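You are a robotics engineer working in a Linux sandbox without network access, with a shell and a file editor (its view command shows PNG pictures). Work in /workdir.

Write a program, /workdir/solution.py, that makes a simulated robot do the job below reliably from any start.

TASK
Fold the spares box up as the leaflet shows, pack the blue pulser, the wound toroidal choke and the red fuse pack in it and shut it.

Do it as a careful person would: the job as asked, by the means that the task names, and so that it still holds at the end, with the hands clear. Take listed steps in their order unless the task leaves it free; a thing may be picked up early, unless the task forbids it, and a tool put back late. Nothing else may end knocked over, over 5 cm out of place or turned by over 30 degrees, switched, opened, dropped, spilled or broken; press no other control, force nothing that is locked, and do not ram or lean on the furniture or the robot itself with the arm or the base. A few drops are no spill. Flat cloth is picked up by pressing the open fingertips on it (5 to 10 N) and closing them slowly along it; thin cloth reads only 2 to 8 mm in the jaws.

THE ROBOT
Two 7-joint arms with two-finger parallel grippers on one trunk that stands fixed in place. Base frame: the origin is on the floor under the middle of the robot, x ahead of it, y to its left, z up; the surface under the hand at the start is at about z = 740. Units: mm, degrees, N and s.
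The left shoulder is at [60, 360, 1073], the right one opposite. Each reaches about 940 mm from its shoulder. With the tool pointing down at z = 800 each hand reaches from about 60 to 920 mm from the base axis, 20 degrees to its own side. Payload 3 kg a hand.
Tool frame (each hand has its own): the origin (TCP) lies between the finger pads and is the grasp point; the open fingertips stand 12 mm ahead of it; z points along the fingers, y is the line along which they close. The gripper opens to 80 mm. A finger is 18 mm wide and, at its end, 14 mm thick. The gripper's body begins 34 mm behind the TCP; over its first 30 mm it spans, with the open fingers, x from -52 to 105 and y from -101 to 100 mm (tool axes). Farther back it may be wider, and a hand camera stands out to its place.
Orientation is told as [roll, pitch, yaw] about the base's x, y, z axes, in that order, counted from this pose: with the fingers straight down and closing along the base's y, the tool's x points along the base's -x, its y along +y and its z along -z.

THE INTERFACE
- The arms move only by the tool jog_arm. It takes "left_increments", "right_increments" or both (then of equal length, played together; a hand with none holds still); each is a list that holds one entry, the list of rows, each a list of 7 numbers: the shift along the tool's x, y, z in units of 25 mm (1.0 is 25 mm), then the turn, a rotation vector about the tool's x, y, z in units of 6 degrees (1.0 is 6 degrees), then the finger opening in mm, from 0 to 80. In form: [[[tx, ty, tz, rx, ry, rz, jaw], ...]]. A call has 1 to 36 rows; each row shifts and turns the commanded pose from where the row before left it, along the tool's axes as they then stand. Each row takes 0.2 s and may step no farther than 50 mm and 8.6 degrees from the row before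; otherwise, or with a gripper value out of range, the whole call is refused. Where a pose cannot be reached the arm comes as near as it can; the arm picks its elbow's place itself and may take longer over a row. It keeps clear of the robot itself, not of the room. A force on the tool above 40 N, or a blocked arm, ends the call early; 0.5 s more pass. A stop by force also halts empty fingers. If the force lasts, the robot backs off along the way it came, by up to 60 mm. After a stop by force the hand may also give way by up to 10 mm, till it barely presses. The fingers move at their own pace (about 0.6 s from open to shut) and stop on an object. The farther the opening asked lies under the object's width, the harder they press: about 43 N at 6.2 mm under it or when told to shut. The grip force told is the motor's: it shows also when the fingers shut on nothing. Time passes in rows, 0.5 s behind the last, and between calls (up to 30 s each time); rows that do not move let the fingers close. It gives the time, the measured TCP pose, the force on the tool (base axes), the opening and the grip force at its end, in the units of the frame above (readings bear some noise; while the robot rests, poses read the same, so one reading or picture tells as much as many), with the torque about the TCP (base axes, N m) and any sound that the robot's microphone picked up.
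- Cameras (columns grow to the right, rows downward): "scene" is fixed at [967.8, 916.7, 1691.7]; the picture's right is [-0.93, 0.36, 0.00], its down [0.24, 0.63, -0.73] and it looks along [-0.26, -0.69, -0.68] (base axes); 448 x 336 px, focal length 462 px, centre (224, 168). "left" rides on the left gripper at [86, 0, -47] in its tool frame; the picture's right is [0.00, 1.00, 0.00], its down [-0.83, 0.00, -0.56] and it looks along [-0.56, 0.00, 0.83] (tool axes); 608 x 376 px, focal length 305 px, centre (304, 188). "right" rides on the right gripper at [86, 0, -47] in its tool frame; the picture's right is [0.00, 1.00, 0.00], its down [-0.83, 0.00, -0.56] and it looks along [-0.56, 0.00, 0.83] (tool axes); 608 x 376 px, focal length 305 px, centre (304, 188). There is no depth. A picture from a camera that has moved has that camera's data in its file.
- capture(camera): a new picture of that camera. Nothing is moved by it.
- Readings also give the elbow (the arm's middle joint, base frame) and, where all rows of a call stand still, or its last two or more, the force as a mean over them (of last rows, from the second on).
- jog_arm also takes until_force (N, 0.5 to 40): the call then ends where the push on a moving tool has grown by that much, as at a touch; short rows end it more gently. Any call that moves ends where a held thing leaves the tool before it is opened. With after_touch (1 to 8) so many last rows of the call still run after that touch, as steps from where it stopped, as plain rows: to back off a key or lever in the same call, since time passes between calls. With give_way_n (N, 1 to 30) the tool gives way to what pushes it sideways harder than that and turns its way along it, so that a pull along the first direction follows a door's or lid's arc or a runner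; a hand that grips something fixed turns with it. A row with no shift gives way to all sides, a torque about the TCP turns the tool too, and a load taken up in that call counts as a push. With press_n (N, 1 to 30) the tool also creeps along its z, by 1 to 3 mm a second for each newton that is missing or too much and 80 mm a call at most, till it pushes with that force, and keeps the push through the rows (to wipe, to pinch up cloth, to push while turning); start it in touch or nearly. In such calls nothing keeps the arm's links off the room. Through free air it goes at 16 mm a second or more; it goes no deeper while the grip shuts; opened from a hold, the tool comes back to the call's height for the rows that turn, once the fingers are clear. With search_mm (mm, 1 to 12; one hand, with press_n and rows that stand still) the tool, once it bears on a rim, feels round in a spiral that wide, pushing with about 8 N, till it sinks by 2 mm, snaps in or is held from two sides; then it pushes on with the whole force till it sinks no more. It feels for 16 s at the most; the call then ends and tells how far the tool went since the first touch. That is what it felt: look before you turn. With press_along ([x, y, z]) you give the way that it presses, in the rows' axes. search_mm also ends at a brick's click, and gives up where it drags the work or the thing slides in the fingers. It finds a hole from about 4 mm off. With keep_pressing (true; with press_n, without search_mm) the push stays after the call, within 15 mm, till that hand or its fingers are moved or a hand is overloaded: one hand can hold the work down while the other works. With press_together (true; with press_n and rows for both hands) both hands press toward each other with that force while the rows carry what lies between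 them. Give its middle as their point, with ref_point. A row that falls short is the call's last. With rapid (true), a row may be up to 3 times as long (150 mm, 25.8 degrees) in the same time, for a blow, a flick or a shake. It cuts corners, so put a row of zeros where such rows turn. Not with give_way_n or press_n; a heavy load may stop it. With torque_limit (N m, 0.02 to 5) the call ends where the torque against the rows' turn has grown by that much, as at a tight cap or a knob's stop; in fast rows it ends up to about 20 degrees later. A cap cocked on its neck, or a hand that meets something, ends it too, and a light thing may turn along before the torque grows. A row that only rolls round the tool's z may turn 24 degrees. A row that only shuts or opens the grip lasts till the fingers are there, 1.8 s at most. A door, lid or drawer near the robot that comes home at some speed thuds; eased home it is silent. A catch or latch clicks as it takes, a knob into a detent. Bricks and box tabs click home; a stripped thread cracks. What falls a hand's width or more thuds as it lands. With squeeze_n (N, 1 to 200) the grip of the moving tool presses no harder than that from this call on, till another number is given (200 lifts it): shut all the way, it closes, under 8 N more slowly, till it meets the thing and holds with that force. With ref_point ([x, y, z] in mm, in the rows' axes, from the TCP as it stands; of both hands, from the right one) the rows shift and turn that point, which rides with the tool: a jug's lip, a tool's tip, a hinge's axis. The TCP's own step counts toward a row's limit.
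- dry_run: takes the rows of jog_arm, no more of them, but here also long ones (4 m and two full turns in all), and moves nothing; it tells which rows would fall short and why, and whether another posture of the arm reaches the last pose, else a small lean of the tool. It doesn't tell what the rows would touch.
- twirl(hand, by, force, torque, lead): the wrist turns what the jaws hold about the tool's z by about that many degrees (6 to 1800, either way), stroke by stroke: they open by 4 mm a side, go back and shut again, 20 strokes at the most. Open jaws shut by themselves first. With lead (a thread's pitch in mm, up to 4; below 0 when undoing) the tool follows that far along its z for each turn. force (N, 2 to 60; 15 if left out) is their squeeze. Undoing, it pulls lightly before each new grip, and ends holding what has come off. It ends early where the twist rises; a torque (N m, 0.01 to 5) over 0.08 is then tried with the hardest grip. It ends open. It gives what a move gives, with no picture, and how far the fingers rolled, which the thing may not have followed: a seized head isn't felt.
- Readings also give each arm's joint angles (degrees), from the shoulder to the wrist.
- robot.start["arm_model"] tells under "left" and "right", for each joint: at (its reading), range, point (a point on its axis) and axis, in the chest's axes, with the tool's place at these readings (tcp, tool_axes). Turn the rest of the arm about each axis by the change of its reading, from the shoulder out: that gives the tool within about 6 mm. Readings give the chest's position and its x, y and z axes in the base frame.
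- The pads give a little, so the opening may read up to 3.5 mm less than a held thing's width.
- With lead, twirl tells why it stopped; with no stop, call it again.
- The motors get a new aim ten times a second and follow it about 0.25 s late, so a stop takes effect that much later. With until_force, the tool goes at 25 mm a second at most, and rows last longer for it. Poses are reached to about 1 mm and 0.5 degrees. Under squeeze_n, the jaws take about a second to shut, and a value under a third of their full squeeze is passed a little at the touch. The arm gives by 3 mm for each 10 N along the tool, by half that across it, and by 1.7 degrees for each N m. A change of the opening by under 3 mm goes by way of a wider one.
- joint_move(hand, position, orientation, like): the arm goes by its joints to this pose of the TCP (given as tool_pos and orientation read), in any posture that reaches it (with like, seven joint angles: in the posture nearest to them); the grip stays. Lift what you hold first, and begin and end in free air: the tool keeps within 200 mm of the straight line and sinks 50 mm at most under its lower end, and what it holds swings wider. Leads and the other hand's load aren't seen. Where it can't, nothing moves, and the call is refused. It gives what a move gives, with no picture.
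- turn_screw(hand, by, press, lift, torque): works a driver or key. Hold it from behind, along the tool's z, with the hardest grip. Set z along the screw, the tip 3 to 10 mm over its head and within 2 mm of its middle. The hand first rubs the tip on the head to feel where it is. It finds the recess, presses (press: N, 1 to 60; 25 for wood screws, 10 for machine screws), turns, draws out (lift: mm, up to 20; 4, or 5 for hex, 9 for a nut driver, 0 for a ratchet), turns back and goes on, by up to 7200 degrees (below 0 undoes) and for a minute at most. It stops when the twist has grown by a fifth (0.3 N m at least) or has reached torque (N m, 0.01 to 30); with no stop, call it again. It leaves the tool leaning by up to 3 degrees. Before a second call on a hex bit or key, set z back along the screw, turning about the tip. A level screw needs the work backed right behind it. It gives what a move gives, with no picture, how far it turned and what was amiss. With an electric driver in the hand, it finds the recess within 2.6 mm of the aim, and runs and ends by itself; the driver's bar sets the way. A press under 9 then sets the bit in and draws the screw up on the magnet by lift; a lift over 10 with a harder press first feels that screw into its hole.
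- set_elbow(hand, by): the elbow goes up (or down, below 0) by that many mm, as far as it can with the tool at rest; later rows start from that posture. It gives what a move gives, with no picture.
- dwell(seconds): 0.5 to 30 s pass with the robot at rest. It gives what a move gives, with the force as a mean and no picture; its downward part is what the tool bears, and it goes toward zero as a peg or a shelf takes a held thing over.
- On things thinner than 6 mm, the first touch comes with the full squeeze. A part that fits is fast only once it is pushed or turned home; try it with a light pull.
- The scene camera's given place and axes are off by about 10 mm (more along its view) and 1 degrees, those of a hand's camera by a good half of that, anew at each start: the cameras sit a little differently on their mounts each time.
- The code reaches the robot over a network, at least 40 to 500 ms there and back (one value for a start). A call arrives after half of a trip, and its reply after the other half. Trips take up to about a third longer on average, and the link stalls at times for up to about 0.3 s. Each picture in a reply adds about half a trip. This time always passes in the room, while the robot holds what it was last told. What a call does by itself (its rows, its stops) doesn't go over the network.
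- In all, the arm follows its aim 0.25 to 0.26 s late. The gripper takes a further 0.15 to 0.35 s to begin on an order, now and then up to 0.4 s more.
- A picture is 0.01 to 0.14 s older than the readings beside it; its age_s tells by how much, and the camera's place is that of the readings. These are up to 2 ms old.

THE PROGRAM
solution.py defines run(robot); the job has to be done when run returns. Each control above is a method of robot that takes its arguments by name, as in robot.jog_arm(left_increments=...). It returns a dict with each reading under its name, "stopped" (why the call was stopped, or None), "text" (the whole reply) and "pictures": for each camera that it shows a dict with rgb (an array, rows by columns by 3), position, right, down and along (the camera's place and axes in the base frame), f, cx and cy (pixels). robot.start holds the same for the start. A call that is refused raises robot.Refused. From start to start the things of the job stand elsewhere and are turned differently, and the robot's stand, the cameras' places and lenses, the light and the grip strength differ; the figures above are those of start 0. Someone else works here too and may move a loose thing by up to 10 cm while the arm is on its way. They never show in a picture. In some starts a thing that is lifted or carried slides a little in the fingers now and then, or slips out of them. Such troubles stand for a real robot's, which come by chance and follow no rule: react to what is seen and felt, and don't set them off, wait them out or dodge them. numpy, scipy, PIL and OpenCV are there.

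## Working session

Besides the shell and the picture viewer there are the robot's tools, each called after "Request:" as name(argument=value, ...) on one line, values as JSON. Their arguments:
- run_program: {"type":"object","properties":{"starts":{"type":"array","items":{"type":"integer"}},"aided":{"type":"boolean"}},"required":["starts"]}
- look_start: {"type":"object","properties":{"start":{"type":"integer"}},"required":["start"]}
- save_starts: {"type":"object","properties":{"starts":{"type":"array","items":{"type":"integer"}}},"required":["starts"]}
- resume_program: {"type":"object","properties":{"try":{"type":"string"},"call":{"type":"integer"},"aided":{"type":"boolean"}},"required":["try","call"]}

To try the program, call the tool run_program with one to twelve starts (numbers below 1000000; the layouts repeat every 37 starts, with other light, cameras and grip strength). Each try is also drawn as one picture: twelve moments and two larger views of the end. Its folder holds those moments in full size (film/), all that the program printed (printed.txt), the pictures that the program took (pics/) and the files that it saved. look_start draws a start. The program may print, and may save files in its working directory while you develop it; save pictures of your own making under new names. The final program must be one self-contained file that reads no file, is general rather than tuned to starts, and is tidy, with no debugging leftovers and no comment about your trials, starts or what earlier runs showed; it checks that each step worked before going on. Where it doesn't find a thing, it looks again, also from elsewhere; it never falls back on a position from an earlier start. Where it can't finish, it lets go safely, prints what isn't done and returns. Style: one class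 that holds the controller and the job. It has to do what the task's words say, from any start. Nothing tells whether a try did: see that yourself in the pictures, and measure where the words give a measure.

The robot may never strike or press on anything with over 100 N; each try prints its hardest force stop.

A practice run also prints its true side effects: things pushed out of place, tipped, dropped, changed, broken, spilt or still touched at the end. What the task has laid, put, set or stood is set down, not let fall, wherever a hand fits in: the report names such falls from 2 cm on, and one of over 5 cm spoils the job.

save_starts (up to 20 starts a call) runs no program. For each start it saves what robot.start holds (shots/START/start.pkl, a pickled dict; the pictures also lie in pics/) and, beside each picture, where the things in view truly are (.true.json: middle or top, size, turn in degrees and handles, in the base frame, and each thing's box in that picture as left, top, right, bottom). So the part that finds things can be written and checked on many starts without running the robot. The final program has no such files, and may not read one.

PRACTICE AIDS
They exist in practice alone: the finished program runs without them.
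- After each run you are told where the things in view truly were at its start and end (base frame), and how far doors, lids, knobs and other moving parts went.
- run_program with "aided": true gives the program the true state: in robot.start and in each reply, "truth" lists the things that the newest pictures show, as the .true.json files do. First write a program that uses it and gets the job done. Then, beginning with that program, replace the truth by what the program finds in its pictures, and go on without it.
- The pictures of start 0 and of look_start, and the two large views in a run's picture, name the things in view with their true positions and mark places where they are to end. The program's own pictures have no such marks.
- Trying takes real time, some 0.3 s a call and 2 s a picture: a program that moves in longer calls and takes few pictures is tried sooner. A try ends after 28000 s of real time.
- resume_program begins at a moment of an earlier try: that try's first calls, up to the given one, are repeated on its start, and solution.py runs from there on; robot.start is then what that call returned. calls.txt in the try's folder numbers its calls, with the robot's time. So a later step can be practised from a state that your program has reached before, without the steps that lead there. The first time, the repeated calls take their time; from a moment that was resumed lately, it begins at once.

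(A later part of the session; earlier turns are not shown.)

```bash
cd /workdir && ls && wc -l src/*.py && cat src/a_head.py src/b_motion.py
```

```text
dev
pics
runs
shots
solution.py
src
start0
  190 src/a_head.py
  212 src/b_motion.py
  276 src/c_vision.py
  472 src/d_job.py
    3 src/e_run.py
 1153 total
"""Folds the spares box up, packs the three parts into it and shuts it.

The job is planned in the box frame: its origin lies on the table under the middle of the box's
floor, y points to the lid and z up. The "lid hand" works from the +y and -x sides and the "tray
hand" from the -y and +x sides; x is mirrored where that keeps the arms from crossing.

A hand's pose is [x, y, z, az, lx, ly, jaw]: the point between the fingertips, the azimuth of its
camera, the lean of its wrist toward x and y, and the opening. Units are mm, degrees and N.
"""
import contextlib
import itertools
import re

import cv2
import numpy as np
from scipy.optimize import differential_evolution
from scipy.spatial.transform import Rotation

HANDS = ('left', 'right')
CAMERAS = (*HANDS, 'scene')
BACKDROP, INNER_FACE, OUTER_FACE = range(3)
FINGER_ROW = 284  # the fingers fill a hand's picture from here down
GOOD_FIT = .66  # share of the box's edges that the pictures have to bear out
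CAMERA_SPREAD = (5, 5, 5, .7, .7, .7, 2.5)
POSE = ('x', 'y', 'z', 'az', 'lx', 'ly', 'jaw')
TABLE = 740.0
SHOULDER = {'left': np.array([60., 360, 1073]), 'right': np.array([60., -360, 1073])}
MID_AZIMUTH = {'left': 97., 'right': 263.}  # the middle of each wrist's range
ARM_SPAN = 708.0  # shoulder to wrist, a little short of stretched
HIGH_Z = 260.0  # fingertips at this height keep the gripper above the leaflet
PARKING = {'left': ((430, 340, 1040), (440, 430, 1040)), 'right': ((410, -170, 1040), (530, -260, 1250))}
FINGER = 9.0  # half a finger's width
FINGER_END = 14.0  # a fingertip's thickness
SKIM = 0.9  # height at which a fingertip meets the edge of flat card

# The blank's creases, and the widths of the panels beyond them.
SIDE_X, SIDE_WIDTH = 81.5, 48.3
WING_X, WING_WIDTH = 77.0, 39.5
FLAP_Y, FLAP_WIDTH = 275.2, 39.8
EAR_Y, WALL_Y, TOP_Y, INNER_Y = 75.7, 79.1, 127.2, 133.8
CARD = 3.0

# Each panel's parent, outward azimuth and outline from its crease on. Only the half at +x is given.
HALF_BLANK = {
    'floor': (None, 90, [(SIDE_X, -WALL_Y), (SIDE_X, WALL_Y)]),
    'front wall': ('floor', -90, [(83, -WALL_Y), (83, -TOP_Y)]),
    'wall top': ('front wall', -90, [(78.5, -TOP_Y), (78.5, -INNER_Y)]),
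    'inner wall': ('wall top', -90, [(78.5, -INNER_Y), (75.5, -180)]),
    'back wall': ('floor', 90, [(SIDE_X, WALL_Y), (SIDE_X, TOP_Y)]),
    'lid': ('back wall', 90, [(WING_X, TOP_Y), (WING_X, FLAP_Y)]),
    'flap': ('lid', 90, [(72, FLAP_Y), (61, 315)]),
    '{} side': ('floor', 0, [(SIDE_X, -EAR_Y), (129.8, -EAR_Y), (129.8, EAR_Y), (SIDE_X, EAR_Y)]),
    '{} front ear': ('{} side', -90, [(84.7, -EAR_Y), (84.7, -135), (118, -135), (127.8, -116), (127.8, -EAR_Y)]),
    '{} back ear': ('{} side', 90, [(84.7, EAR_Y), (84.7, 131), (118, 131), (127.8, 112), (127.8, EAR_Y)]),
    '{} wing': ('lid', 0, [(WING_X, 132), (92, 137), (105, 152), (116.5, 174), (116.5, 254), (WING_X, 270)]),
}

FRONT, BACK = ('front wall', 'wall top', 'inner wall'), ('back wall', 'lid', 'flap')

# The angles at which a panel may come to rest.
RANGES = {'floor': (0, 0), 'side': (0, 115), 'front ear': (-45, 115), 'back ear': (-45, 115),
          'front wall': (0, 93), 'wall top': (0, 95), 'inner wall': (0, 125),
          'back wall': (0, 92), 'lid': (-5, 94), 'wing': (0, 125), 'flap': (0, 110)}

# Size of each part, and its place in the box with the camera's azimuth there.
PARTS = {'blue pulser': (46, 55, 21), 'wound toroidal choke': (42, 42, 20), 'red fuse pack': (52, 30, 20)}
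BLACK_RIM = {'blue pulser': 18, 'wound toroidal choke': 22, 'red fuse pack': 0}  # how far black reaches beyond the colour
PLACES = {'blue pulser': (20, -28, -90), 'wound toroidal choke': (26, 40, -90), 'red fuse pack': (-39, 12, 180)}

# The leaflet's printed face, from the middle of its foot; it leans back toward +y.
LEAFLET = np.array([(-210, 0, 0), (210, 0, 0), (210, 134, 265), (-210, 134, 265)], float)

# The gripper's body, its camera and the wrist: spans in the tool's x and y and in height over the fingertips.
HAND_BOXES = [((-27, 27), (-100, 100), (46, 115)), ((-52, 105), (-25, 25), (52, 100)), ((-52, 52), (-52, 52), (115, 280))]


def vec(*values):
    return np.array(values, float)


def unit(v):
    return v / np.linalg.norm(v)


def cos(degrees):
    return np.cos(np.radians(degrees))


def sin(degrees):
    return np.sin(np.radians(degrees))


def heading(degrees):
    return vec(cos(degrees), sin(degrees))


def azimuth(v):
    return np.degrees(np.arctan2(v[1], v[0]))


def wrap(angle, middle=0.0):
    return (angle - middle + 180) % 360 - 180 + middle


def ramp(value, nought, one):
    return np.clip((value - nought) / (one - nought), 0, 1)


def sample(image, pixels):
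    return cv2.remap(image.astype(np.float32, copy=False), pixels.astype(np.float32), None, cv2.INTER_LINEAR,
                     borderMode=cv2.BORDER_REPLICATE)


def rotation(rotvec):
    return cv2.Rodrigues(np.radians(np.asarray(rotvec, float)))[0]


def along_outline(corners, spacing):
    """Points along a closed outline, and the outline's direction at each."""
    points, directions = [], []
    for start, end in zip(corners, np.roll(corners, -1, 0)):
        count = int(np.linalg.norm(end - start) / spacing) + 1
        points += [start + (end - start) * (i + .5) / count for i in range(count)]
        directions += [unit(end - start)] * count
    return np.array(points), np.array(directions)


def rectangle(centre, yaw, size, z):
    corners = np.array([(-1, -1, 0), (1, -1, 0), (1, 1, 0), (-1, 1, 0)]) * size / 2
    return corners @ rotation((0, 0, yaw)).T + (*centre[:2], z)


def whole_blank():
    """Each panel's parent, a point on its crease, the crease's direction and the outline in the card's middle plane."""
    panels = {}
    for name, (parent, az, half) in HALF_BLANK.items():
        for word, side in (('left', -1), ('right', 1)):
            corners = half if '{}' in name else half + [(-x, y) for x, y in half[::-1]]
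            outline = np.array([(side * x, y, CARD / 2) for x, y in corners])
            panels[name.format(word)] = parent and parent.format(word), outline[0], vec(sin(az), -side * cos(az), 0), outline
    return panels


def edge_samples(outline):
    """Pairs of close points along the edges of both faces."""
    points, directions = along_outline(outline, 7)
    pairs = np.stack([points, points + directions], 1)
    return np.concatenate([pairs + (0, 0, side * CARD / 2) for side in (-1, 1)])


PANELS = whole_blank()
ANGLE_LIMITS = np.array([RANGES[re.sub('left |right ', '', name)] for name in PANELS], float)
EDGE_SAMPLES = {name: edge_samples(panel[3]) for name, panel in PANELS.items()}


def lowest(cost, bounds, guess, effort):
    guess = np.clip(guess, bounds[:, 0] + 1e-6, bounds[:, 1] - 1e-6)
    return differential_evolution(cost, bounds, x0=guess, popsize=7, maxiter=effort, tol=0, polish=False, seed=0).x


def prepared(camera, picture):
    """A picture, cut off above the fingers, with the colour maps that the fits use."""
    rgb = picture['rgb'][:FINGER_ROW if camera in HANDS else None]
    red, green, blue = np.moveaxis(np.log(cv2.GaussianBlur(rgb.astype(np.float32), (0, 0), .9) + 6), 2, 0)
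    warmth, tint = red - blue, green - (red + blue) / 2
    greyish = (abs(warmth) < .3) & (abs(tint) < .1)
    if greyish.any():
        warmth, tint = warmth - np.percentile(warmth[greyish], 25), tint - np.median(tint[greyish])
    brown = ramp(warmth, .25, .42) * ramp(tint, -.08, -.02) * ramp(tint, .28, .2)
    step = 9 if camera in HANDS else 5
    grid = np.mgrid[4:rgb.shape[1]:step, 4:rgb.shape[0]:step].reshape(2, -1).T
    return dict(picture, camera=camera, position=vec(*picture['position']),
                axes=np.column_stack([picture[key] for key in ('right', 'down', 'along')]),
                light=green, warmth=warmth, grid=grid, brown=cv2.blur(brown, (5, 5))[grid[:, 1], grid[:, 0]],
                colours=dict(zip(PARTS, (warmth < -.4, tint > .12 + abs(warmth - .1) / 4, (tint < -.2) & (warmth > .35)))))


def silhouette(part, size):
    """Points whose hull is a part's shape, from the middle of its underside."""
    if part != 'wound toroidal choke' or size != PARTS[part]:
        return np.concatenate([rectangle((0, 0), 0, size, z) for z in (0, size[2])])
    ring = [(*radius * heading(az), z) for radius, z in ((19.5, 12), (17.5, 17), (13, 20)) for az in range(0, 360, 30)]
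    return np.concatenate([rectangle((0, 0), 0, size, 0), rectangle((0, 0), 0, size, 4), ring])


def to(x=None, y=None, z=None, **more):
    """A waypoint in the box frame; what it leaves out stays as it is. n is its least number of rows."""
    return {key: value for key, value in dict(x=x, y=y, z=z, **more).items() if value is not None}


class BoxPacker:
    def __init__(self, robot):
        self.robot = robot
        self.reading = robot.start
        self.aim = {hand: self.measured(hand) for hand in HANDS}
        self.origin, self.yaw, self.mirror = vec(0, 0, TABLE), 0.0, 1
        self.lid_hand, self.tray_hand = HANDS
        self.first_origin = self.origin
        self.angle = dict.fromkeys(PANELS, 0.0)
        self.free_z = 130.0
        self.parts, self.leaflet = {}, None
        self.camera_fix = {camera: np.zeros(7) for camera in CAMERAS}  # shift, turn, per cent of focal length

    # ------------------------------------------------------------------ frames

    @property
    def box_axes(self):
        return rotation((0, 0, self.yaw)) * (self.mirror, 1, 1)

    @staticmethod
    def tool_axes(pose):
        return rotation((-pose[5], pose[4], 0)) @ rotation((0, 0, pose[3])) * (1, -1, -1)

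    def other(self, hand):
        return HANDS[1 - HANDS.index(hand)]

    def measured(self, hand):
        axes = Rotation.from_euler('xyz', self.reading[hand + '_orientation'], degrees=True).as_matrix()
        axes = axes * (-1, 1, -1)
        up = -axes[:, 2]
        lean = heading(azimuth(up)) * np.degrees(np.arctan2(np.hypot(*up[:2]), up[2]))
        camera = azimuth(rotation((lean[1], -lean[0], 0)) @ axes[:, 0])
        return vec(*(self.reading[hand + '_tool_pos'] - 12 * up), wrap(camera, MID_AZIMUTH[hand]), *lean,
                   np.clip(self.reading[hand + '_width'], 0, 80))

    def in_box(self, pose):
        axes = self.box_axes.T
        return vec(*axes @ (pose[:3] - self.origin), azimuth(axes[:2, :2] @ heading(pose[3])),
                   *axes[:2, :2] @ pose[4:6], pose[6])

    def in_base(self, hand, pose):
        axes = self.box_axes
        camera = wrap(azimuth(axes[:2, :2] @ heading(pose[3])), MID_AZIMUTH[hand])
        return vec(*(axes @ pose[:3] + self.origin), camera, *axes[:2, :2] @ pose[4:6], pose[6])

    def resolve(self, hand, waypoint, before=None):
        """The pose in the base frame that a waypoint stands for."""
        local = self.in_box(self.aim[hand] if before is None else before)
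        return self.in_base(hand, vec(*(waypoint.get(key, value) for key, value in zip(POSE, local))))

    def waypoint(self, pose):
        return dict(zip(POSE, self.in_box(pose)))

    def place(self, hand):
        return self.in_box(self.measured(hand))

    def force(self, hand):
        return self.box_axes.T @ self.reading[hand + '_force']

    def wrist(self, hand, pose):
        axes = self.tool_axes(pose)
        top = pose[:3] - 222 * axes[:, 2]
        return top + 88 * unit(axes[:, :2] @ axes[:, :2].T @ (SHOULDER[hand] - top))

    def stretch(self, hand, pose):
        return np.linalg.norm(self.wrist(hand, pose) - SHOULDER[hand])

    def within_reach(self, hand, waypoint):
        """The waypoint, drawn toward the shoulder as far as it has to be."""
        pose = self.resolve(hand, waypoint)
        while self.stretch(hand, pose) > ARM_SPAN:
            pose[:2] += 4 * unit((SHOULDER[hand] - pose[:3])[:2])
        return dict(waypoint, **to(*self.in_box(pose)[:2]))

    def share_work(self):
        """The lid goes to the hand on the side that it points to."""
        leftward = heading(azimuth(self.origin) + 83)
        self.lid_hand, self.tray_hand = HANDS if heading(self.yaw + 90) @ leftward > 0 else HANDS[::-1]
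        self.mirror = -1 if (heading(self.yaw) @ leftward > 0) == (self.lid_hand == 'left') else 1

    # ------------------------------------------------------------------ motion

    def interpolate(self, hand, waypoints, before=None):
        pose, poses = self.aim[hand] if before is None else before, []
        for waypoint in waypoints:
            goal = self.resolve(hand, waypoint, pose)
            step = goal - pose
            rows = np.ceil(max(np.linalg.norm(step[:3]) / 40, np.linalg.norm(step[3:6]) / 7.5, waypoint.get('n', 1)))
            poses += [vec(*(pose + step * i / rows)[:6], goal[6]) for i in range(1, int(rows) + 1)]
            pose = goal
        return poses

    def increments(self, pose, poses):
        rows = []
        for goal in poses:
            old, new = self.tool_axes(pose), self.tool_axes(goal)
            shift = goal[:3] - pose[:3] - 12 * (new[:, 2] - old[:, 2])
            turn = Rotation.from_matrix(old.T @ new).as_rotvec(degrees=True)
            rows.append(vec(*old.T @ shift / 25, *turn / 6, goal[6]).tolist())
            pose = goal
        return [rows]

    def jog(self, tracks, **options):
        rows = {hand + '_increments': self.increments(self.aim[hand], poses) for hand, poses in tracks.items()}
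        self.reading = self.robot.jog_arm(**rows, **options)
        self.aim.update({hand: poses[-1].copy() for hand, poses in tracks.items()})
        text = self.reading['text']
        if self.reading['stopped'] or 'out of reach' in text:
            for hand in HANDS:
                self.aim[hand][:6] = self.measured(hand)[:6]
        return text

    def move(self, paths, resumes=2, **options):
        """Leads the hands through their waypoints together, going on after a passing jolt. Returns what was told."""
        tracks = {hand: self.interpolate(hand, waypoints) for hand, waypoints in paths.items()}
        told = ''
        while any(tracks.values()):
            rows = max(map(len, tracks.values()))
            tracks = {hand: poses + poses[-1:] * (rows - len(poses)) for hand, poses in tracks.items()}
            before = {hand: self.aim[hand].copy() for hand in HANDS}
            text = self.jog({hand: poses[:36] for hand, poses in tracks.items()}, **options)
            told += text
            if not self.reading['stopped']:
                if any(np.linalg.norm((poses[:36][-1] - self.aim[hand])[:3]) > 6 for hand, poses in tracks.items()):
                    raise InterruptedError('a hand could not reach its place')
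                tracks = {hand: poses[36:] for hand, poses in tracks.items()}
                continue
            if resumes == 0 or re.search(r'blocked \((?!hand on something outside)', self.reading['stopped']):
                raise InterruptedError('a hand was stopped')
            resumes, options = resumes - 1, {}
            row = re.search(r'row (\d+)', self.reading['stopped'])
            done = max(0, (int(row.group(1)) if row else min(rows, 36)) - 2)
            for hand in HANDS:
                rest = ([before[hand]] + tracks[hand])[done:] if hand in tracks else [before[hand]]
                tracks[hand] = [self.aim[hand] + (rest[0] - self.aim[hand]) * i / 4 for i in (1, 2, 3)] + rest
        return told

    def go(self, hand, *waypoints, **options):
        return self.move({hand: waypoints}, **options)

    def travel(self, hand, *waypoints):
        """Moves a hand through free air. Near the shoulder the elbow swings out, so it is raised again every few rows."""
        poses = self.interpolate(hand, waypoints)
        while poses:
            rows = 4 if min(self.stretch(hand, pose) for pose in poses[:12]) < 480 else 12
            self.go(hand, *map(self.waypoint, poses[:rows]), resumes=0)
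            poses = poses[rows:]
            outward = unit(np.cross((0, 0, SHOULDER[hand][1]), self.wrist(hand, self.aim[hand]) - SHOULDER[hand]))
            if not -130 < (self.reading[hand + '_elbow'] - SHOULDER[hand]) @ outward < 25:
                self.reading = self.robot.set_elbow(hand=hand, by=100)

    def upward(self, hand):
        return to(z=max(self.free_z, self.aim[hand][2] - TABLE), n=3)

    def rise(self):
        try:
            self.move({hand: [self.upward(hand)] for hand in HANDS})
        except InterruptedError:
            back = {hand: self.aim[hand] + vec(*25 * unit(SHOULDER[hand] - self.aim[hand][:3]), 0, 0, 0, 0) for hand in HANDS}
            self.move({hand: [to(*self.in_box(back[hand])[:3], n=3), self.upward(hand)] for hand in HANDS})

    def station(self, places):
        """Brings both hands above new places. Where one has to turn, they first make room for each other."""
        places = {hand: dict(place, z=self.free_z) for hand, place in places.items()}
        goals = {hand: self.resolve(hand, places[hand]) for hand in HANDS}
        paths = {hand: [self.upward(hand)] for hand in HANDS}
        steps = [goals[hand] - self.aim[hand] for hand in HANDS]
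        if any(abs(step[3]) > 20 or step[2] < -50 for step in steps):
            rows = int(max(max(abs(step[3]) / 7, np.linalg.norm(step[:3]) / 35) for step in steps)) + 1
            for poses, n in ((self.aim, 4), (goals, rows)):
                local = {hand: self.in_box(poses[hand]) for hand in HANDS}
                apart = unit(vec(-1, 1))
                lack = max(0, 250 - (local[self.lid_hand] - local[self.tray_hand])[:2] @ apart)
                for hand, share in ((self.lid_hand, .5), (self.tray_hand, -.5)):
                    x, y = local[hand][:2] + apart * lack * share
                    via = to(x, y, self.upward(hand)['z'], az=local[hand][3], lx=0, ly=0, n=n)
                    paths[hand].append(self.within_reach(hand, via))
        self.move({hand: paths[hand] + [dict(places[hand], n=4)] for hand in HANDS})
        for hand in HANDS:
            self.aim[hand][:6] += .4 * (self.measured(hand) - self.aim[hand])[:6]
        return places

    def hold_and_reach(self, worker, start, hold, height=CARD, press=20):
        """The worker goes down to its start while the other hand pins the card to the table."""
        holder = self.other(worker)
        self.station({worker: start, holder: hold})
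        rows = int(self.free_z / 35) + 1
        touch = height + FINGER * sin(np.hypot(hold['lx'], hold['ly']))
        self.move({worker: [dict(start, z=start['z'] + 9, n=rows), to(z=start['z'] + 3, n=3), to(z=start['z'], n=4)],
                   holder: [dict(hold, z=touch + 8, n=rows), to(z=touch + 1, n=3), to(z=touch - press / 2.3, n=4)]})
        if self.force(holder)[2] < .8 * press:
            self.bear_on(holder, lambda depth: to(z=touch - depth), vec(0, 0, 1), press / 2.3 + 2.5, press - 1)

    def skim_table(self, hand, dip):
        """Brings the fingertips' lowest corner, dip under their middle, to just above the table top."""
        for _ in range(4):
            z = self.place(hand)[2] - dip
            if z < 1.4 and self.force(hand)[2] < 3:
                return
            self.aim[hand][2] += z - SKIM if z >= 1.4 else -.7
            self.go(hand, to(z=SKIM + dip, n=max(1, int(z * 1.5))))

    def bear_on(self, hand, waypoint_at, away, depth, push):
        """Pushes deeper until the card pushes back along `away`; returns the depth that it took."""
        lack = 0
        for _ in range(3):
            depth += min(2.5, lack / 1.5)
            self.go(hand, dict(waypoint_at(depth), n=4), to(n=2), resumes=4)
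            lack = push - self.force(hand) @ away
            if lack < 2.5:
                break
        return depth
```

```bash
cd /workdir && cat src/d_job.py src/e_run.py
```

```text
    # ------------------------------------------------------------------ folding

    def step(self, what, done, action, expected=None, tries=3):
        """Repeats an action until the pictures show that it has worked. It should leave panels at the expected angles."""
        for _ in range(tries):
            if done():
                return
            try:
                action()
            except InterruptedError as trouble:
                print(f'{what}: {trouble}')
                self.let_go()
            self.rise()
            self.survey(expected or {})
        if not done():
            raise RuntimeError(what)

    def crowding(self, axis):
        """From 0 to 1, how much room to the side the far arm needs when the hands work along the box's x or y."""
        in_line = self.box_axes[:2, axis] @ unit(self.origin[:2]) * (-1, 1)[axis]
        far_hand = self.lid_hand if in_line > 0 else self.tray_hand
        return np.interp(abs(in_line), {'left': (.85, 1), 'right': (.55, .92)}[far_hand], (0, 1))

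    def stagger(self):
        return 15 + 30 * self.crowding(1)

    def crease(self, panel):
        """Hand, point on the crease, outward azimuth, width and the hand's lean along the crease, to its own side."""
        if panel == 'flap':
            return self.lid_hand, vec(-15, FLAP_Y), 90, FLAP_WIDTH, vec(-14, 0)
        side = -1 if 'left' in panel else 1
        hand = self.lid_hand if side < 0 else self.tray_hand
        if 'side' in panel:
            def room(y):
                pose = self.in_base(hand, vec(side * (SIDE_X + SIDE_WIDTH + 16), y, 0, 90 - 90 * side, 0, 0, 30))
                return min(8, self.clearance(hand, pose, self.obstacles())) - abs(y + side * 30 * self.crowding(0)) / 20

            return hand, vec(side * SIDE_X, max(range(-50, 51, 5), key=room)), 90 - 90 * side, SIDE_WIDTH, vec(0, 0)
        if side < 0:
            return hand, vec(-WING_X, 200 + 25 * self.crowding(0)), 180, WING_WIDTH, vec(0, 0)
        return hand, vec(WING_X, 200), 0, WING_WIDTH, vec(0, -12)

    def lift_edge(self, hand, across, outward, width, angle):
        """Catches a flat panel's edge by friction and bends it up, so that a gap stays under it."""
        for _ in range(3):
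            self.skim_table(hand, across(0, 0)['z'])
            depth = self.bear_on(hand, lambda d: across(FINGER + width - d, SKIM), vec(*outward, 0), 6, 13)
            arc = np.r_[2, 5, 8, 12, np.linspace(17, angle, 4)]
            self.go(hand, *(across(FINGER + width * cos(a) - depth, SKIM + width * sin(a)) for a in arc))
            caught = self.force(hand) @ vec(*outward, 1) > 3
            self.origin = self.origin - self.box_axes[:, :2] @ outward * (depth - 3)
            self.go(hand, across(width + 17, 4 + width * sin(angle), n=3), across(width + 17, 7, n=2),
                    across(width + 17, 2.5, n=2))
            if caught:
                return

    def fold_panel(self, panel, bend_to, lean, hold_at, hold_lean):
        """Folds a side, wing or flap by bend_to degrees, from which it springs back by about two fifths."""
        hand, hinge, az, width, sway = self.crease(panel)
        outward, dip = heading(az), FINGER_END * sin(np.linalg.norm(sway))

        def across(distance, z, tilt=0, **more):
            lx, ly = tilt * outward + sway
            return to(*(hinge + outward * distance), z + dip, lx=lx, ly=ly, **more)

        def under_edge(angle):
            return across(FINGER + (width - 4) * cos(angle), max(2.5, (width - 4) * sin(angle) - 6.5),
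                          np.interp(angle, (12, 60), (0, min(lean, 10))))

        def on_face(angle, **more):
            radius, off = .66 * width, CARD / 2 + FINGER * abs(sin(angle + lean))
            return across(radius * cos(angle) + off * sin(angle), radius * sin(angle) - off * cos(angle), lean, **more)

        lx, ly = -hold_lean * outward
        hold = to(*hinge + hold_at, az=az + 180, lx=lx, ly=ly, jaw=80 if 'side' in panel else 60)
        now = self.angle[panel]
        first = float(np.clip(now - 15, 12, 60))
        start = across(width + 15, SKIM if now < 10 else under_edge(first)['z'] - dip, az=az, jaw=0 if dip else 30)
        self.hold_and_reach(hand, start, hold)
        if now < 10:
            self.lift_edge(hand, across, outward, width, 38)
        path = [dict(under_edge(first), n=3)] + [under_edge(a) for a in np.linspace(first, 76, 8)[1:]]
        if bend_to > 90:
            sweep = np.linspace(95, bend_to, 2 + int(bend_to - 95) // 15)
            path += [on_face(a, n=2 if a < 135 else 5) for a in sweep] + [to(n=14)]
            path += [on_face(a) for a in sweep[::-2]] + [across(22, .8 * width, lean, n=2)]
        self.go(hand, *path, across(width + 15, width, n=3))

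    def fold_sides(self):
        left, right, y = 'left side', 'right side', 65 * self.crowding(0)
        self.step('raising the first side', lambda: self.angle[left] > 22,
                  lambda: self.fold_panel(left, 76, 10, (112, -y), 8), {left: 38})
        self.step('folding the second side', lambda: self.angle[right] > 72,
                  lambda: self.fold_panel(right, 156, 15, (-115, y), 12), {right: 82, 'right front ear': -25, 'right back ear': -25})
        self.step('folding the first side', lambda: self.angle[left] > 72,
                  lambda: self.fold_panel(left, 156, 20, (128, -y), 0), {left: 82, 'left front ear': -20, 'left back ear': -20})

    def fold_ear(self, side, end, bend_to):
        """Swings an ear inward with the pad of the outer finger; low at first, lest the side lean in."""
        hand, jaw = self.lid_hand if end > 0 else self.tray_hand, 32

        def at(angle, z):
            off = CARD / 2 + 7 * abs(cos(angle)) + FINGER * abs(sin(angle))
            return to(side * (SIDE_X - 40 * sin(angle) + off * cos(angle) - 7 - jaw / 2),
                      end * (EAR_Y + 40 * cos(angle) + off * sin(angle)), z)

        hold = to(end * min(self.stagger(), 35), -end * 115, az=-end * 90, lx=0, ly=-end * 18, jaw=70)
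        self.hold_and_reach(hand, dict(at(-34, 11), az=end * 90, lx=0, ly=end * 12, jaw=58), hold)
        self.go(hand, to(jaw=jaw, n=2), *(at(a, 11) for a in (-15, 0, 15, 30, 45)), at(60, 14), at(75, 18), at(90, 20),
                *(at(a, 20) for a in np.linspace(102, bend_to, 5)), to(n=18),
                *(at(a, 24) for a in np.linspace(bend_to - 15, 45, 5)))

    def fold_ears(self):
        for end, name in ((-1, 'front'), (1, 'back')):
            for side, ear in ((-1, f'left {name} ear'), (1, f'right {name} ear')):
                self.step(f'folding a {name} ear', lambda: self.angle[ear] > 65, lambda: self.fold_ear(side, end, 154), {ear: 85})

    def back_hold(self):
        return to(-self.stagger(), 114, az=90, lx=0, ly=20, jaw=50)

    def curl_front(self):
        """Creases the inner wall and stands it up. Pushing down on its edge keeps the narrow wall top from giving way."""
        hand, width = self.tray_hand, 46

        def across(distance, z, **more):
            return to(0, -INNER_Y - distance, z, **more)

        def on_edge(angle):
            overlap = np.interp(angle, (25, 90), (5, 18))
            return across(FINGER - 4 + width * cos(angle), max(2.5, 2 + width * sin(angle) - overlap))

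        def on_face(angle):
            return across(*(vec(FINGER, 3) + 27 * heading(angle) + CARD / 2 * heading(angle - 90)), n=2)

        now = self.front_slope()
        first = float(np.clip(now - 20, 12, 50))
        start = across(width + 15, SKIM if now < 12 else on_edge(first)['z'], az=-90, lx=0, ly=0, jaw=12)
        self.hold_and_reach(hand, start, self.back_hold())
        if now < 12:
            self.lift_edge(hand, across, vec(0, -1), width, 52)
        self.go(hand, dict(on_edge(first), n=3), *(on_edge(a) for a in np.linspace(first, 90, 10)[1:]),
                *(on_face(a) for a in (115, 132, 149)), to(n=8), across(2, 32, n=2), across(28, 55, n=2))

    def front_slope(self):
        return sum(self.angle[panel] for panel in FRONT)

    def raise_front(self):
        hand = self.tray_hand

        def at(angle):
            return to(0, -WALL_Y - 50 * cos(angle) + 20 * sin(angle / 9), 22 + 49 * sin(angle), ly=angle / 9)

        self.hold_and_reach(hand, to(0, -135, 22, az=0, lx=0, ly=0, jaw=60), self.back_hold())
        self.go(hand, to(y=-130, jaw=0, n=6), *(at(a) for a in np.linspace(10, 88, 9)), to(n=10),
                to(y=-105, jaw=70, ly=0, n=4), to(y=-115, z=110, n=2))

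    def roll_front(self):
        """Stands the front wall up, rolls the inner wall over the ears and down, and presses its tabs into the slots."""
        hand, x = self.tray_hand, max(0, self.stagger() - 22)

        def pad(y, z, lean=-15, jaw=60, n=2):
            """Places the end of the inner finger's pad."""
            return to(x, y - jaw / 2 * cos(lean), z + jaw / 2 * sin(lean), ly=lean, jaw=jaw, n=n)

        on_back_ears = to(0, EAR_Y + 2, az=90, lx=0, ly=20, jaw=80)
        self.hold_and_reach(hand, dict(pad(-160, 57), az=0, lx=0), on_back_ears, height=48, press=12)
        self.go(self.lid_hand, to(y=EAR_Y - 1, z=42, jaw=61, n=5))
        self.go(hand, pad(-124, 58, n=3), pad(-103, 65), pad(-70, 66, n=3), pad(-58, 55), pad(-54, 42),
                pad(-51, 29, jaw=50), pad(-53, 18, -17, 36, 3))
        told = self.go(hand, to(y=-73, z=13, jaw=0, n=3), to(n=2))
        told += self.go(hand, to(y=-EAR_Y, z=11, ly=-8, n=4))
        told += self.go(hand, to(y=-EAR_Y, z=10, ly=0, n=4))
        self.go(self.lid_hand, to(y=84, z=56, n=2), to(-20, 115, 80, n=2))
        for _ in range(3):
            told += self.go(hand, to(z=3, n=3)) + self.go(hand, to(n=3), to(z=-7, n=6), to(n=4), squeeze_n=2)
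            told += self.go(hand, to(z=0, n=4), squeeze_n=200)
            if 'click' in told:
                break
        self.go(hand, to(z=9, n=2), to(jaw=70, n=4))

    def fold_front(self):
        def edge_height():
            return self.outlines(self.angle)['inner wall'][1, 2] - TABLE

        self.step('lifting the inner wall', lambda: self.front_slope() > 55, self.curl_front, dict(zip(FRONT, (0, 15, 58))))
        self.step('raising the front wall', lambda: edge_height() > 68, self.raise_front, dict(zip(FRONT, (41, 12, 38))))
        self.step('locking the inner wall', lambda: self.front_slope() > 255, self.roll_front, dict(zip(FRONT, (89, 85, 95))))

    def slide_needed(self, lid_points, tray_points, least, most):
        """The slide along y that brings these (x, y, lx, ly) in reach, best between least and most from the first place."""
        slid = self.box_axes[:, 1] @ (self.origin - self.first_origin)

        def excess(slide):
            return max(self.stretch(hand, self.in_base(hand, vec(x, y + slide, 0, 0, lx, ly, 0))) - ARM_SPAN
                       for hand, points in ((self.lid_hand, lid_points), (self.tray_hand, tray_points))
                       for x, y, lx, ly in points)

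        wanted = np.clip(slid, least, most) - slid
        return min(wanted + np.arange(-240, 240, 5.), key=lambda slide: (max(0, excess(slide)), abs(slide - wanted)))

    def slide_blank(self, distance):
        """Draws the flat blank along its own length, with the fingertips of both hands pressed on it."""
        y = 0 if distance > 0 else -115
        places = self.station({self.lid_hand: to(-35, y + 240, az=90, lx=0, ly=0, jaw=60),
                               self.tray_hand: to(35, y, az=-90, lx=0, ly=0, jaw=60)})
        self.move({hand: [dict(place, z=12), to(z=5, n=3), to(z=0, n=3),
                          to(y=place['y'] + distance, n=int(abs(distance) / 8) + 2), to(z=12, n=3)]
                   for hand, place in places.items()})
        self.origin = self.origin + self.box_axes[:, 1] * distance * .8

    def slide_tray(self, distance):
        """Draws the box along its own length by its front wall."""
        hand, grip, rows = self.tray_hand, to(0, -EAR_Y, az=0, lx=0, ly=0, jaw=50), int(abs(distance) / 20) + 2
        self.station({hand: grip, self.lid_hand: to(-70, 130 + max(distance, 0), az=90, lx=0, ly=0, jaw=50)})
        self.go(hand, dict(grip, z=22, n=5), to(jaw=0, n=5), to(y=distance - EAR_Y, n=rows), to(n=2), to(jaw=50, n=4))
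        self.origin = self.origin + self.box_axes[:, 1] * distance

    def bring_in_reach(self, slide, *needs):
        self.step('sliding the box into reach', lambda: abs(self.slide_needed(*needs)) < 18,
                  lambda: slide(self.slide_needed(*needs)))

    def raise_lid(self):
        """Folds the back wall: one hand holds a side while the other swings the lid up by its flap."""
        hand, holder, room = self.lid_hand, self.tray_hand, self.crowding(0)

        def at(angle, **more):
            lean = max(0, angle - 25) * (.45 - .12 * room)
            tip = vec(WALL_Y, CARD / 2) + (FLAP_Y - WALL_Y) * heading(angle) + 12.5 * heading(90 + lean)
            return to(-46, *tip, lx=0, ly=-lean, **more)

        self.station({hand: dict(at(0), y=FLAP_Y + 8, az=180, jaw=60),
                      holder: to(SIDE_X, -56, az=-90, lx=0, ly=-16 - 12 * room, jaw=40)})
        self.move({hand: [to(z=14, n=5), at(0, jaw=0, n=6)], holder: [to(z=33, n=5), to(jaw=0, n=6)]})
        self.free_z = 200.0
        with contextlib.suppress(InterruptedError):  # a swing that is cut short still has to be eased back
            self.go(hand, *(at(a) for a in np.linspace(6, 96 - 10 * room, 19)), to(n=17))
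        reached = azimuth(self.place(hand)[1:3] - (WALL_Y, 0))
        self.go(hand, *(at(a) for a in np.linspace(reached - 8, max(0, reached - 58), 9)), to(jaw=70, n=4), to(z=self.free_z, n=3))
        self.go(holder, to(jaw=40, n=3))

    def fold_lid(self):
        self.bring_in_reach(self.slide_tray, [(-134, 200, 0, 0), (-15, 332, -14, 0)],
                            [(134, 200, 0, -12), (47, 192, 16, 0), (0, -EAR_Y, 0, 0)], -80, -70)
        self.step('folding the flap', lambda: self.angle['flap'] > 52,
                  lambda: self.fold_panel('flap', 112, 15, (self.stagger() + 10, -103), 0), {'flap': 64})
        room = self.crowding(0)
        for wing, lean, hold_at in (('left wing', 11 + 5 * room, (124, -8 - 25 * room)), ('right wing', 11, (-124, 22 * room))):
            self.step('folding a wing', lambda: self.angle[wing] > 87,
                      lambda: self.fold_panel(wing, 178, lean, hold_at, lean), {wing: 95})
        self.bring_in_reach(self.slide_tray, [(-35, 283, 0, 0), (-25, 265, 0, 22)], [(25, -145, 0, -25)], -140, 200)

    def fold_tray(self):
        self.bring_in_reach(self.slide_blank, [(-145, 0, 0, 0), (92, 101, 0, 12), (-92, 101, 0, 12)],
                            [(145, 0, 0, 0), (-92, -101, 0, -12), (0, -195, 0, -15)], -200, 200)
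        self.fold_sides()
        self.fold_ears()
        self.fold_front()

    # ------------------------------------------------------------------ packing

    def obstacles(self, part=None, back_wall=None):
        """Points on the other parts, on the leaflet and, with its back wall at that angle, on the box."""
        outlines = [rectangle(centre, yaw, size, TABLE + size[2])
                    for name, (centre, yaw, size) in self.parts.items() if name != part]
        if back_wall is not None:
            outlines += self.outlines(dict(self.angle, **{'back wall': back_wall})).values()
        outlines += list(np.linspace(self.leaflet[:2], self.leaflet[:1:-1], 12))
        return np.concatenate([along_outline(outline, 15)[0] for outline in outlines])

    def clearance(self, hand, pose, points):
        """The least gap between these points and the hand or forearm. Shut jaws are taken to hold a part."""
        axes, span = self.tool_axes(pose), pose[6] / 2 + FINGER_END
        fingers = ((-FINGER, FINGER), (-span, span), (4, 46)) if pose[6] else ((-32, 32), (-42, 42), (-4, 46))
        boxes = np.array(HAND_BOXES + [fingers])
        outside = abs(((points - pose[:3]) @ axes * (1, 1, -1))[:, None] - boxes.mean(2)) - np.ptp(boxes, axis=2) / 2
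        gap = (np.linalg.norm(np.maximum(outside, 0), axis=2) + np.minimum(outside.max(2), 0)).min()
        wrist = self.wrist(hand, pose)
        forearm = unit(SHOULDER[hand] - wrist)
        nearest = wrist + np.outer(np.clip((points - wrist) @ forearm, -50, 400), forearm)
        to_own_shoulder = np.linalg.norm((wrist - SHOULDER[hand])[:2])
        return min(gap, np.linalg.norm(points - nearest, axis=1).min() - 70, (to_own_shoulder - 250) / 3)

    def cheapest(self, options, points, room):
        """Of options (cost, hand, poses), the best once a lack of room around the poses is added to the cost."""
        best = np.inf, None, None
        for cost, hand, poses in sorted(options, key=lambda option: option[0]):
            total = cost
            for pose in poses:
                if total < best[0]:
                    total = max(total, cost + 3 * (room - self.clearance(hand, pose, points)))
            if total < best[0]:
                best = total, hand, poses
        return best

    def plan_grasp(self, part, back_wall):
        """The least awkward grasp as (cost, hand, pose). A far part is taken with the wrist leaning back."""
        centre, yaw, size = self.parts[part]
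        options = []
        for hand, turn in itertools.product(HANDS, range(0, 360, 15)):
            skew, az = abs(wrap(4 * turn)) / 4, wrap(yaw + turn, MID_AZIMUTH[hand])
            jaw, twist = min(80, size[0] * abs(sin(turn)) + size[1] * abs(cos(turn)) + 20), abs(az - MID_AZIMUTH[hand])
            for lean, short in ((0, 0), (-10, 0), (10, 0), (20, 0), (30, 0), (40, 0), (42, 10)):
                tip = centre + vec(*-short * heading(az), max(4, 2 + FINGER * abs(sin(lean)), size[2] - 30))
                pose = vec(*tip, az, *-lean * heading(az), jaw)
                if self.stretch(hand, pose) < ARM_SPAN + 5 and twist < 150:
                    cost = .6 * abs(lean) + .7 * skew + short + twist / 40
                    cost += (hand == 'left') * (8 + max(0, -centre[1]) / 5)
                    options.append((cost, hand, [pose + vec(0, 0, up, 0, 0, 0, 0) for up in (0, 50, 100)] + [self.backed(pose, 76)]))
        if not options:
            raise RuntimeError(f'reaching the {part}')
        cost, hand, poses = self.cheapest(options, self.obstacles(part, back_wall), 10)
        return cost, hand, poses[0]

    def plan_carry(self, part, back_wall, hand, grasp, x, y, az):
        """A low way from a grasp to over a place, as (cost, poses). The hand comes upright on the way."""
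        start, options = self.in_box(grasp), []
        low = 68 + np.hypot(*start[4:6]) / 2
        for z, turn, (share_x, share_y), out in itertools.product(
                (low, 130, 200), (0, -40, 40, -80, 80), ((.5, .5), (0, .7), (0, .2), (.7, 0)), (0, -30, 30, 70)):
            via = start[:2] + (vec(x, y) - start[:2]) * (share_x, share_y) + (out * np.sign(start[0]), 0)
            pose, poses = vec(*grasp[:2], TABLE + z, *grasp[3:6], 0), []
            for waypoint in (to(*via, az=start[3] + turn, lx=start[4] / 2, ly=start[5] / 2), to(x, y, lx=0, ly=0), to(az=az)):
                poses += self.interpolate(hand, [waypoint], pose)
                pose = poses[-1]
            if max(self.stretch(hand, pose) for pose in poses) < ARM_SPAN + 5:
                options.append(((z - low) / 4 + len(poses) / 8 + abs(out) / 30, hand, poses))
        return self.cheapest(options, self.obstacles(part, back_wall), 12)[::2]

    def park(self, hand):
        """Takes a hand away from the other one, then up and out to its own side."""
        back, out = (PARKING[hand] - self.origin) @ self.box_axes
        if np.linalg.norm(self.in_box(self.aim[hand])[:3] - out) > 30:
            aside = to(y=min(0, self.place(hand)[1])) if hand == self.tray_hand else to()
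            self.travel(hand, self.upward(hand), aside, to(*back[:2], lx=0, ly=0), to(*back), to(*out))

    def backed(self, pose, rise):
        """The pose drawn back along the tool until it is that much higher."""
        axis = self.tool_axes(pose)[:, 2]
        return pose + vec(*axis * rise / axis[2], 0, 0, 0, 0)

    def hover(self, hand, pose):
        """Takes one hand to a pose by a high way, with the other out of its way."""
        place = self.waypoint(pose)
        way = [dict(place, n=3)]
        self.park(self.other(hand))
        if np.linalg.norm((pose - self.aim[hand])[[0, 1, 3]]) > 25:
            way = [self.within_reach(hand, to(z=HIGH_Z)), self.within_reach(hand, dict(place, z=HIGH_Z))] + way
        self.travel(hand, *way)

    def pick(self, part):
        """Grips a part, after a look from close by. Returns the hand and its pose."""
        _, hand, grasp = self.plan_grasp(part, self.angle['back wall'])
        for _ in range(4):
            self.hover(hand, self.backed(grasp, 76))
            self.locate(part, hand)
            _, hand, grasp = self.plan_grasp(part, self.angle['back wall'])
            if np.linalg.norm((self.backed(grasp, 76) - self.aim[hand])[[0, 1, 3]]) < 20:
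                break
        self.hover(hand, self.backed(grasp, 76))
        self.go(hand, dict(self.waypoint(self.backed(grasp, 32)), n=2), resumes=0)
        self.go(hand, dict(self.waypoint(grasp), n=4), until_force=5, resumes=0)
        self.go(hand, to(jaw=0, n=4), resumes=0)
        if not min(self.parts[part][2][:2]) - 7 < self.reading[hand + '_width'] < grasp[6] - 5:
            raise InterruptedError('the grasp missed')
        return hand, grasp

    def transfer(self, part, x, y, az, floor):
        """Carries a part to a place and sets it down with a light grip, in which it can settle flat."""
        hand, grasp = self.pick(part)
        width = self.reading[hand + '_width']
        _, poses = self.plan_carry(part, self.angle['back wall'], hand, grasp, x, y, az)
        way = [self.waypoint(pose) for pose in poses]
        self.travel(hand, to(z=way[0]['z'], n=3), *way, to(z=floor + 12 + np.hypot(*grasp[4:6]) / 2, n=3))
        self.parts[part] = self.origin + self.box_axes @ (x, y, floor), *self.parts[part][1:]
        self.go(hand, to(n=2), to(z=floor + 3.5, n=5), squeeze_n=8, resumes=0)
        self.go(hand, to(jaw=min(80, width + 10), n=4), to(z=75, n=4), squeeze_n=200)
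        self.locate(part, hand)

    def let_go(self):
        """Opens a hand that is still shut, after lowering what it holds until that touches down."""
        for hand in HANDS:
            if self.aim[hand][6] == 0:
                if self.reading[hand + '_width'] > 15:
                    self.jog({hand: self.interpolate(hand, [to(z=5, n=12)])}, until_force=3)
                self.go(hand, to(jaw=min(80, self.reading[hand + '_width'] + 16), n=4), squeeze_n=200)

    def barred_by_lid(self, part):
        def cost(back_wall):
            grasp_cost, hand, grasp = self.plan_grasp(part, back_wall)
            return grasp_cost + self.plan_carry(part, back_wall, hand, grasp, *PLACES[part])[0]

        return cost(42) > cost(self.angle['back wall']) + 18

    def fetch(self, part):
        """Brings a part to where the box's side has lain."""
        side = np.sign(self.box_axes[:, 0] @ sum(centre - self.origin for centre, _, _ in self.parts.values()))
        others = [centre for name, (centre, _, _) in self.parts.items() if name != part]

        def room(y):
            spot = self.origin + self.box_axes @ (side * 124, y, 0)
            return min([np.linalg.norm(spot - other) for other in others] + [90]) - abs(y - 30) / 10

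        self.transfer(part, side * 124, max(range(-40, 71, 10), key=room), 90 + 90 * side, 0)

    def packed(self, part):
        centre, _, size = self.parts[part]
        return np.linalg.norm((self.box_axes.T @ (centre - self.origin))[:2] - PLACES[part][:2]) < 20 and size[2] < 44

    def pack(self):
        for part in PARTS.keys() - self.parts.keys():
            self.seek(part)
        for part in PARTS:
            self.step(f'fetching the {part}', lambda: not self.barred_by_lid(part), lambda: self.fetch(part))
        self.step('folding the back wall', lambda: self.angle['back wall'] > 20, self.raise_lid, dict(zip(BACK, (35, 5, 53))))
        for part in PARTS:
            self.step(f'packing the {part}', lambda: self.packed(part), lambda: self.transfer(part, *PLACES[part], CARD))

    # ------------------------------------------------------------------ shutting

    def shut_lid(self):
        """One hand swings the lid over; the other keeps the box from sliding and then tucks the flap in."""
        pusher, tucker, x, lean = self.lid_hand, self.tray_hand, self.stagger() / 2, 22
        length, top = FLAP_Y - WALL_Y, TOP_Y - WALL_Y + CARD / 2

        def behind(slope):
            corner = vec(WALL_Y, CARD / 2) + length * heading(slope)
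            along = heading(max(slope, 90 - lean))
            return to(-x, *(corner - 20 * along + (FINGER + CARD / 2) * heading(-lean)))

        def on_lid(slope, **more):
            radius, off = np.interp(slope, (90, 135), (128, 102)), CARD / 2 + FINGER * abs(sin(slope + lean))
            return to(-x, *(vec(WALL_Y, top) + radius * heading(slope) + off * heading(slope - 90)), **more)

        def tuck(y, z, n=3):
            return to(x, y - FINGER * cos(25), z - FINGER * sin(25), n=n)

        flap = (self.outlines(self.angle)['flap'] - self.origin) @ self.box_axes
        first = np.clip(azimuth(flap[0, 1:] - (WALL_Y, 0)) - 3, 12, 70)
        self.station({pusher: to(-x, flap[:, 1].max() + 19, az=90, lx=0, ly=lean, jaw=40),
                      tucker: dict(tuck(-100, 30), az=-90, lx=0, ly=-25, jaw=50)})
        self.move({pusher: [to(z=behind(first)['z'], n=6)], tucker: [tuck(-100, 30, 6), tuck(-82, 30)]})
        self.go(pusher, *(behind(a) for a in np.linspace(first, 90, 12)))
        self.go(pusher, *(on_lid(a) for a in range(95, 131, 5)))
        self.go(tucker, tuck(-135, 30), dict(tuck(-135, 76), jaw=30))
        self.go(pusher, *(on_lid(a) for a in np.linspace(135, 158, 6)))
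        self.go(tucker, tuck(-100, 76), tuck(-85, 71), tuck(-72, 68))
        for reach in (-58, -52, -46):
            self.go(tucker, tuck(reach, 68))
            self.go(pusher, on_lid(165, n=5), to(n=2))
            if self.force(pusher)[2] < 10:
                break
            self.go(pusher, on_lid(158, n=2))
        self.move({pusher: [on_lid(170, n=4)], tucker: [tuck(-67, 65, 4)]})
        self.go(tucker, tuck(-130, 66, 4))
        self.go(pusher, on_lid(176, n=3), on_lid(181, n=4), to(n=10))
        self.go(pusher, to(z=75, n=3))


    def is_shut(self):
        return self.angle['back wall'] + self.angle['lid'] > 172

    def run(self):
        try:
            self.find_all()
            self.fold_tray()
            self.fold_lid()
            self.pack()
            self.step('shutting the lid', self.is_shut, self.shut_lid, dict(zip(BACK, (89, 92, 87))))
        except (RuntimeError, InterruptedError, self.robot.Refused) as trouble:
            print(f'Not done: {trouble}, and all that follows it.')
            self.let_go()
            self.rise()

def run(robot):
    BoxPacker(robot).run()
```

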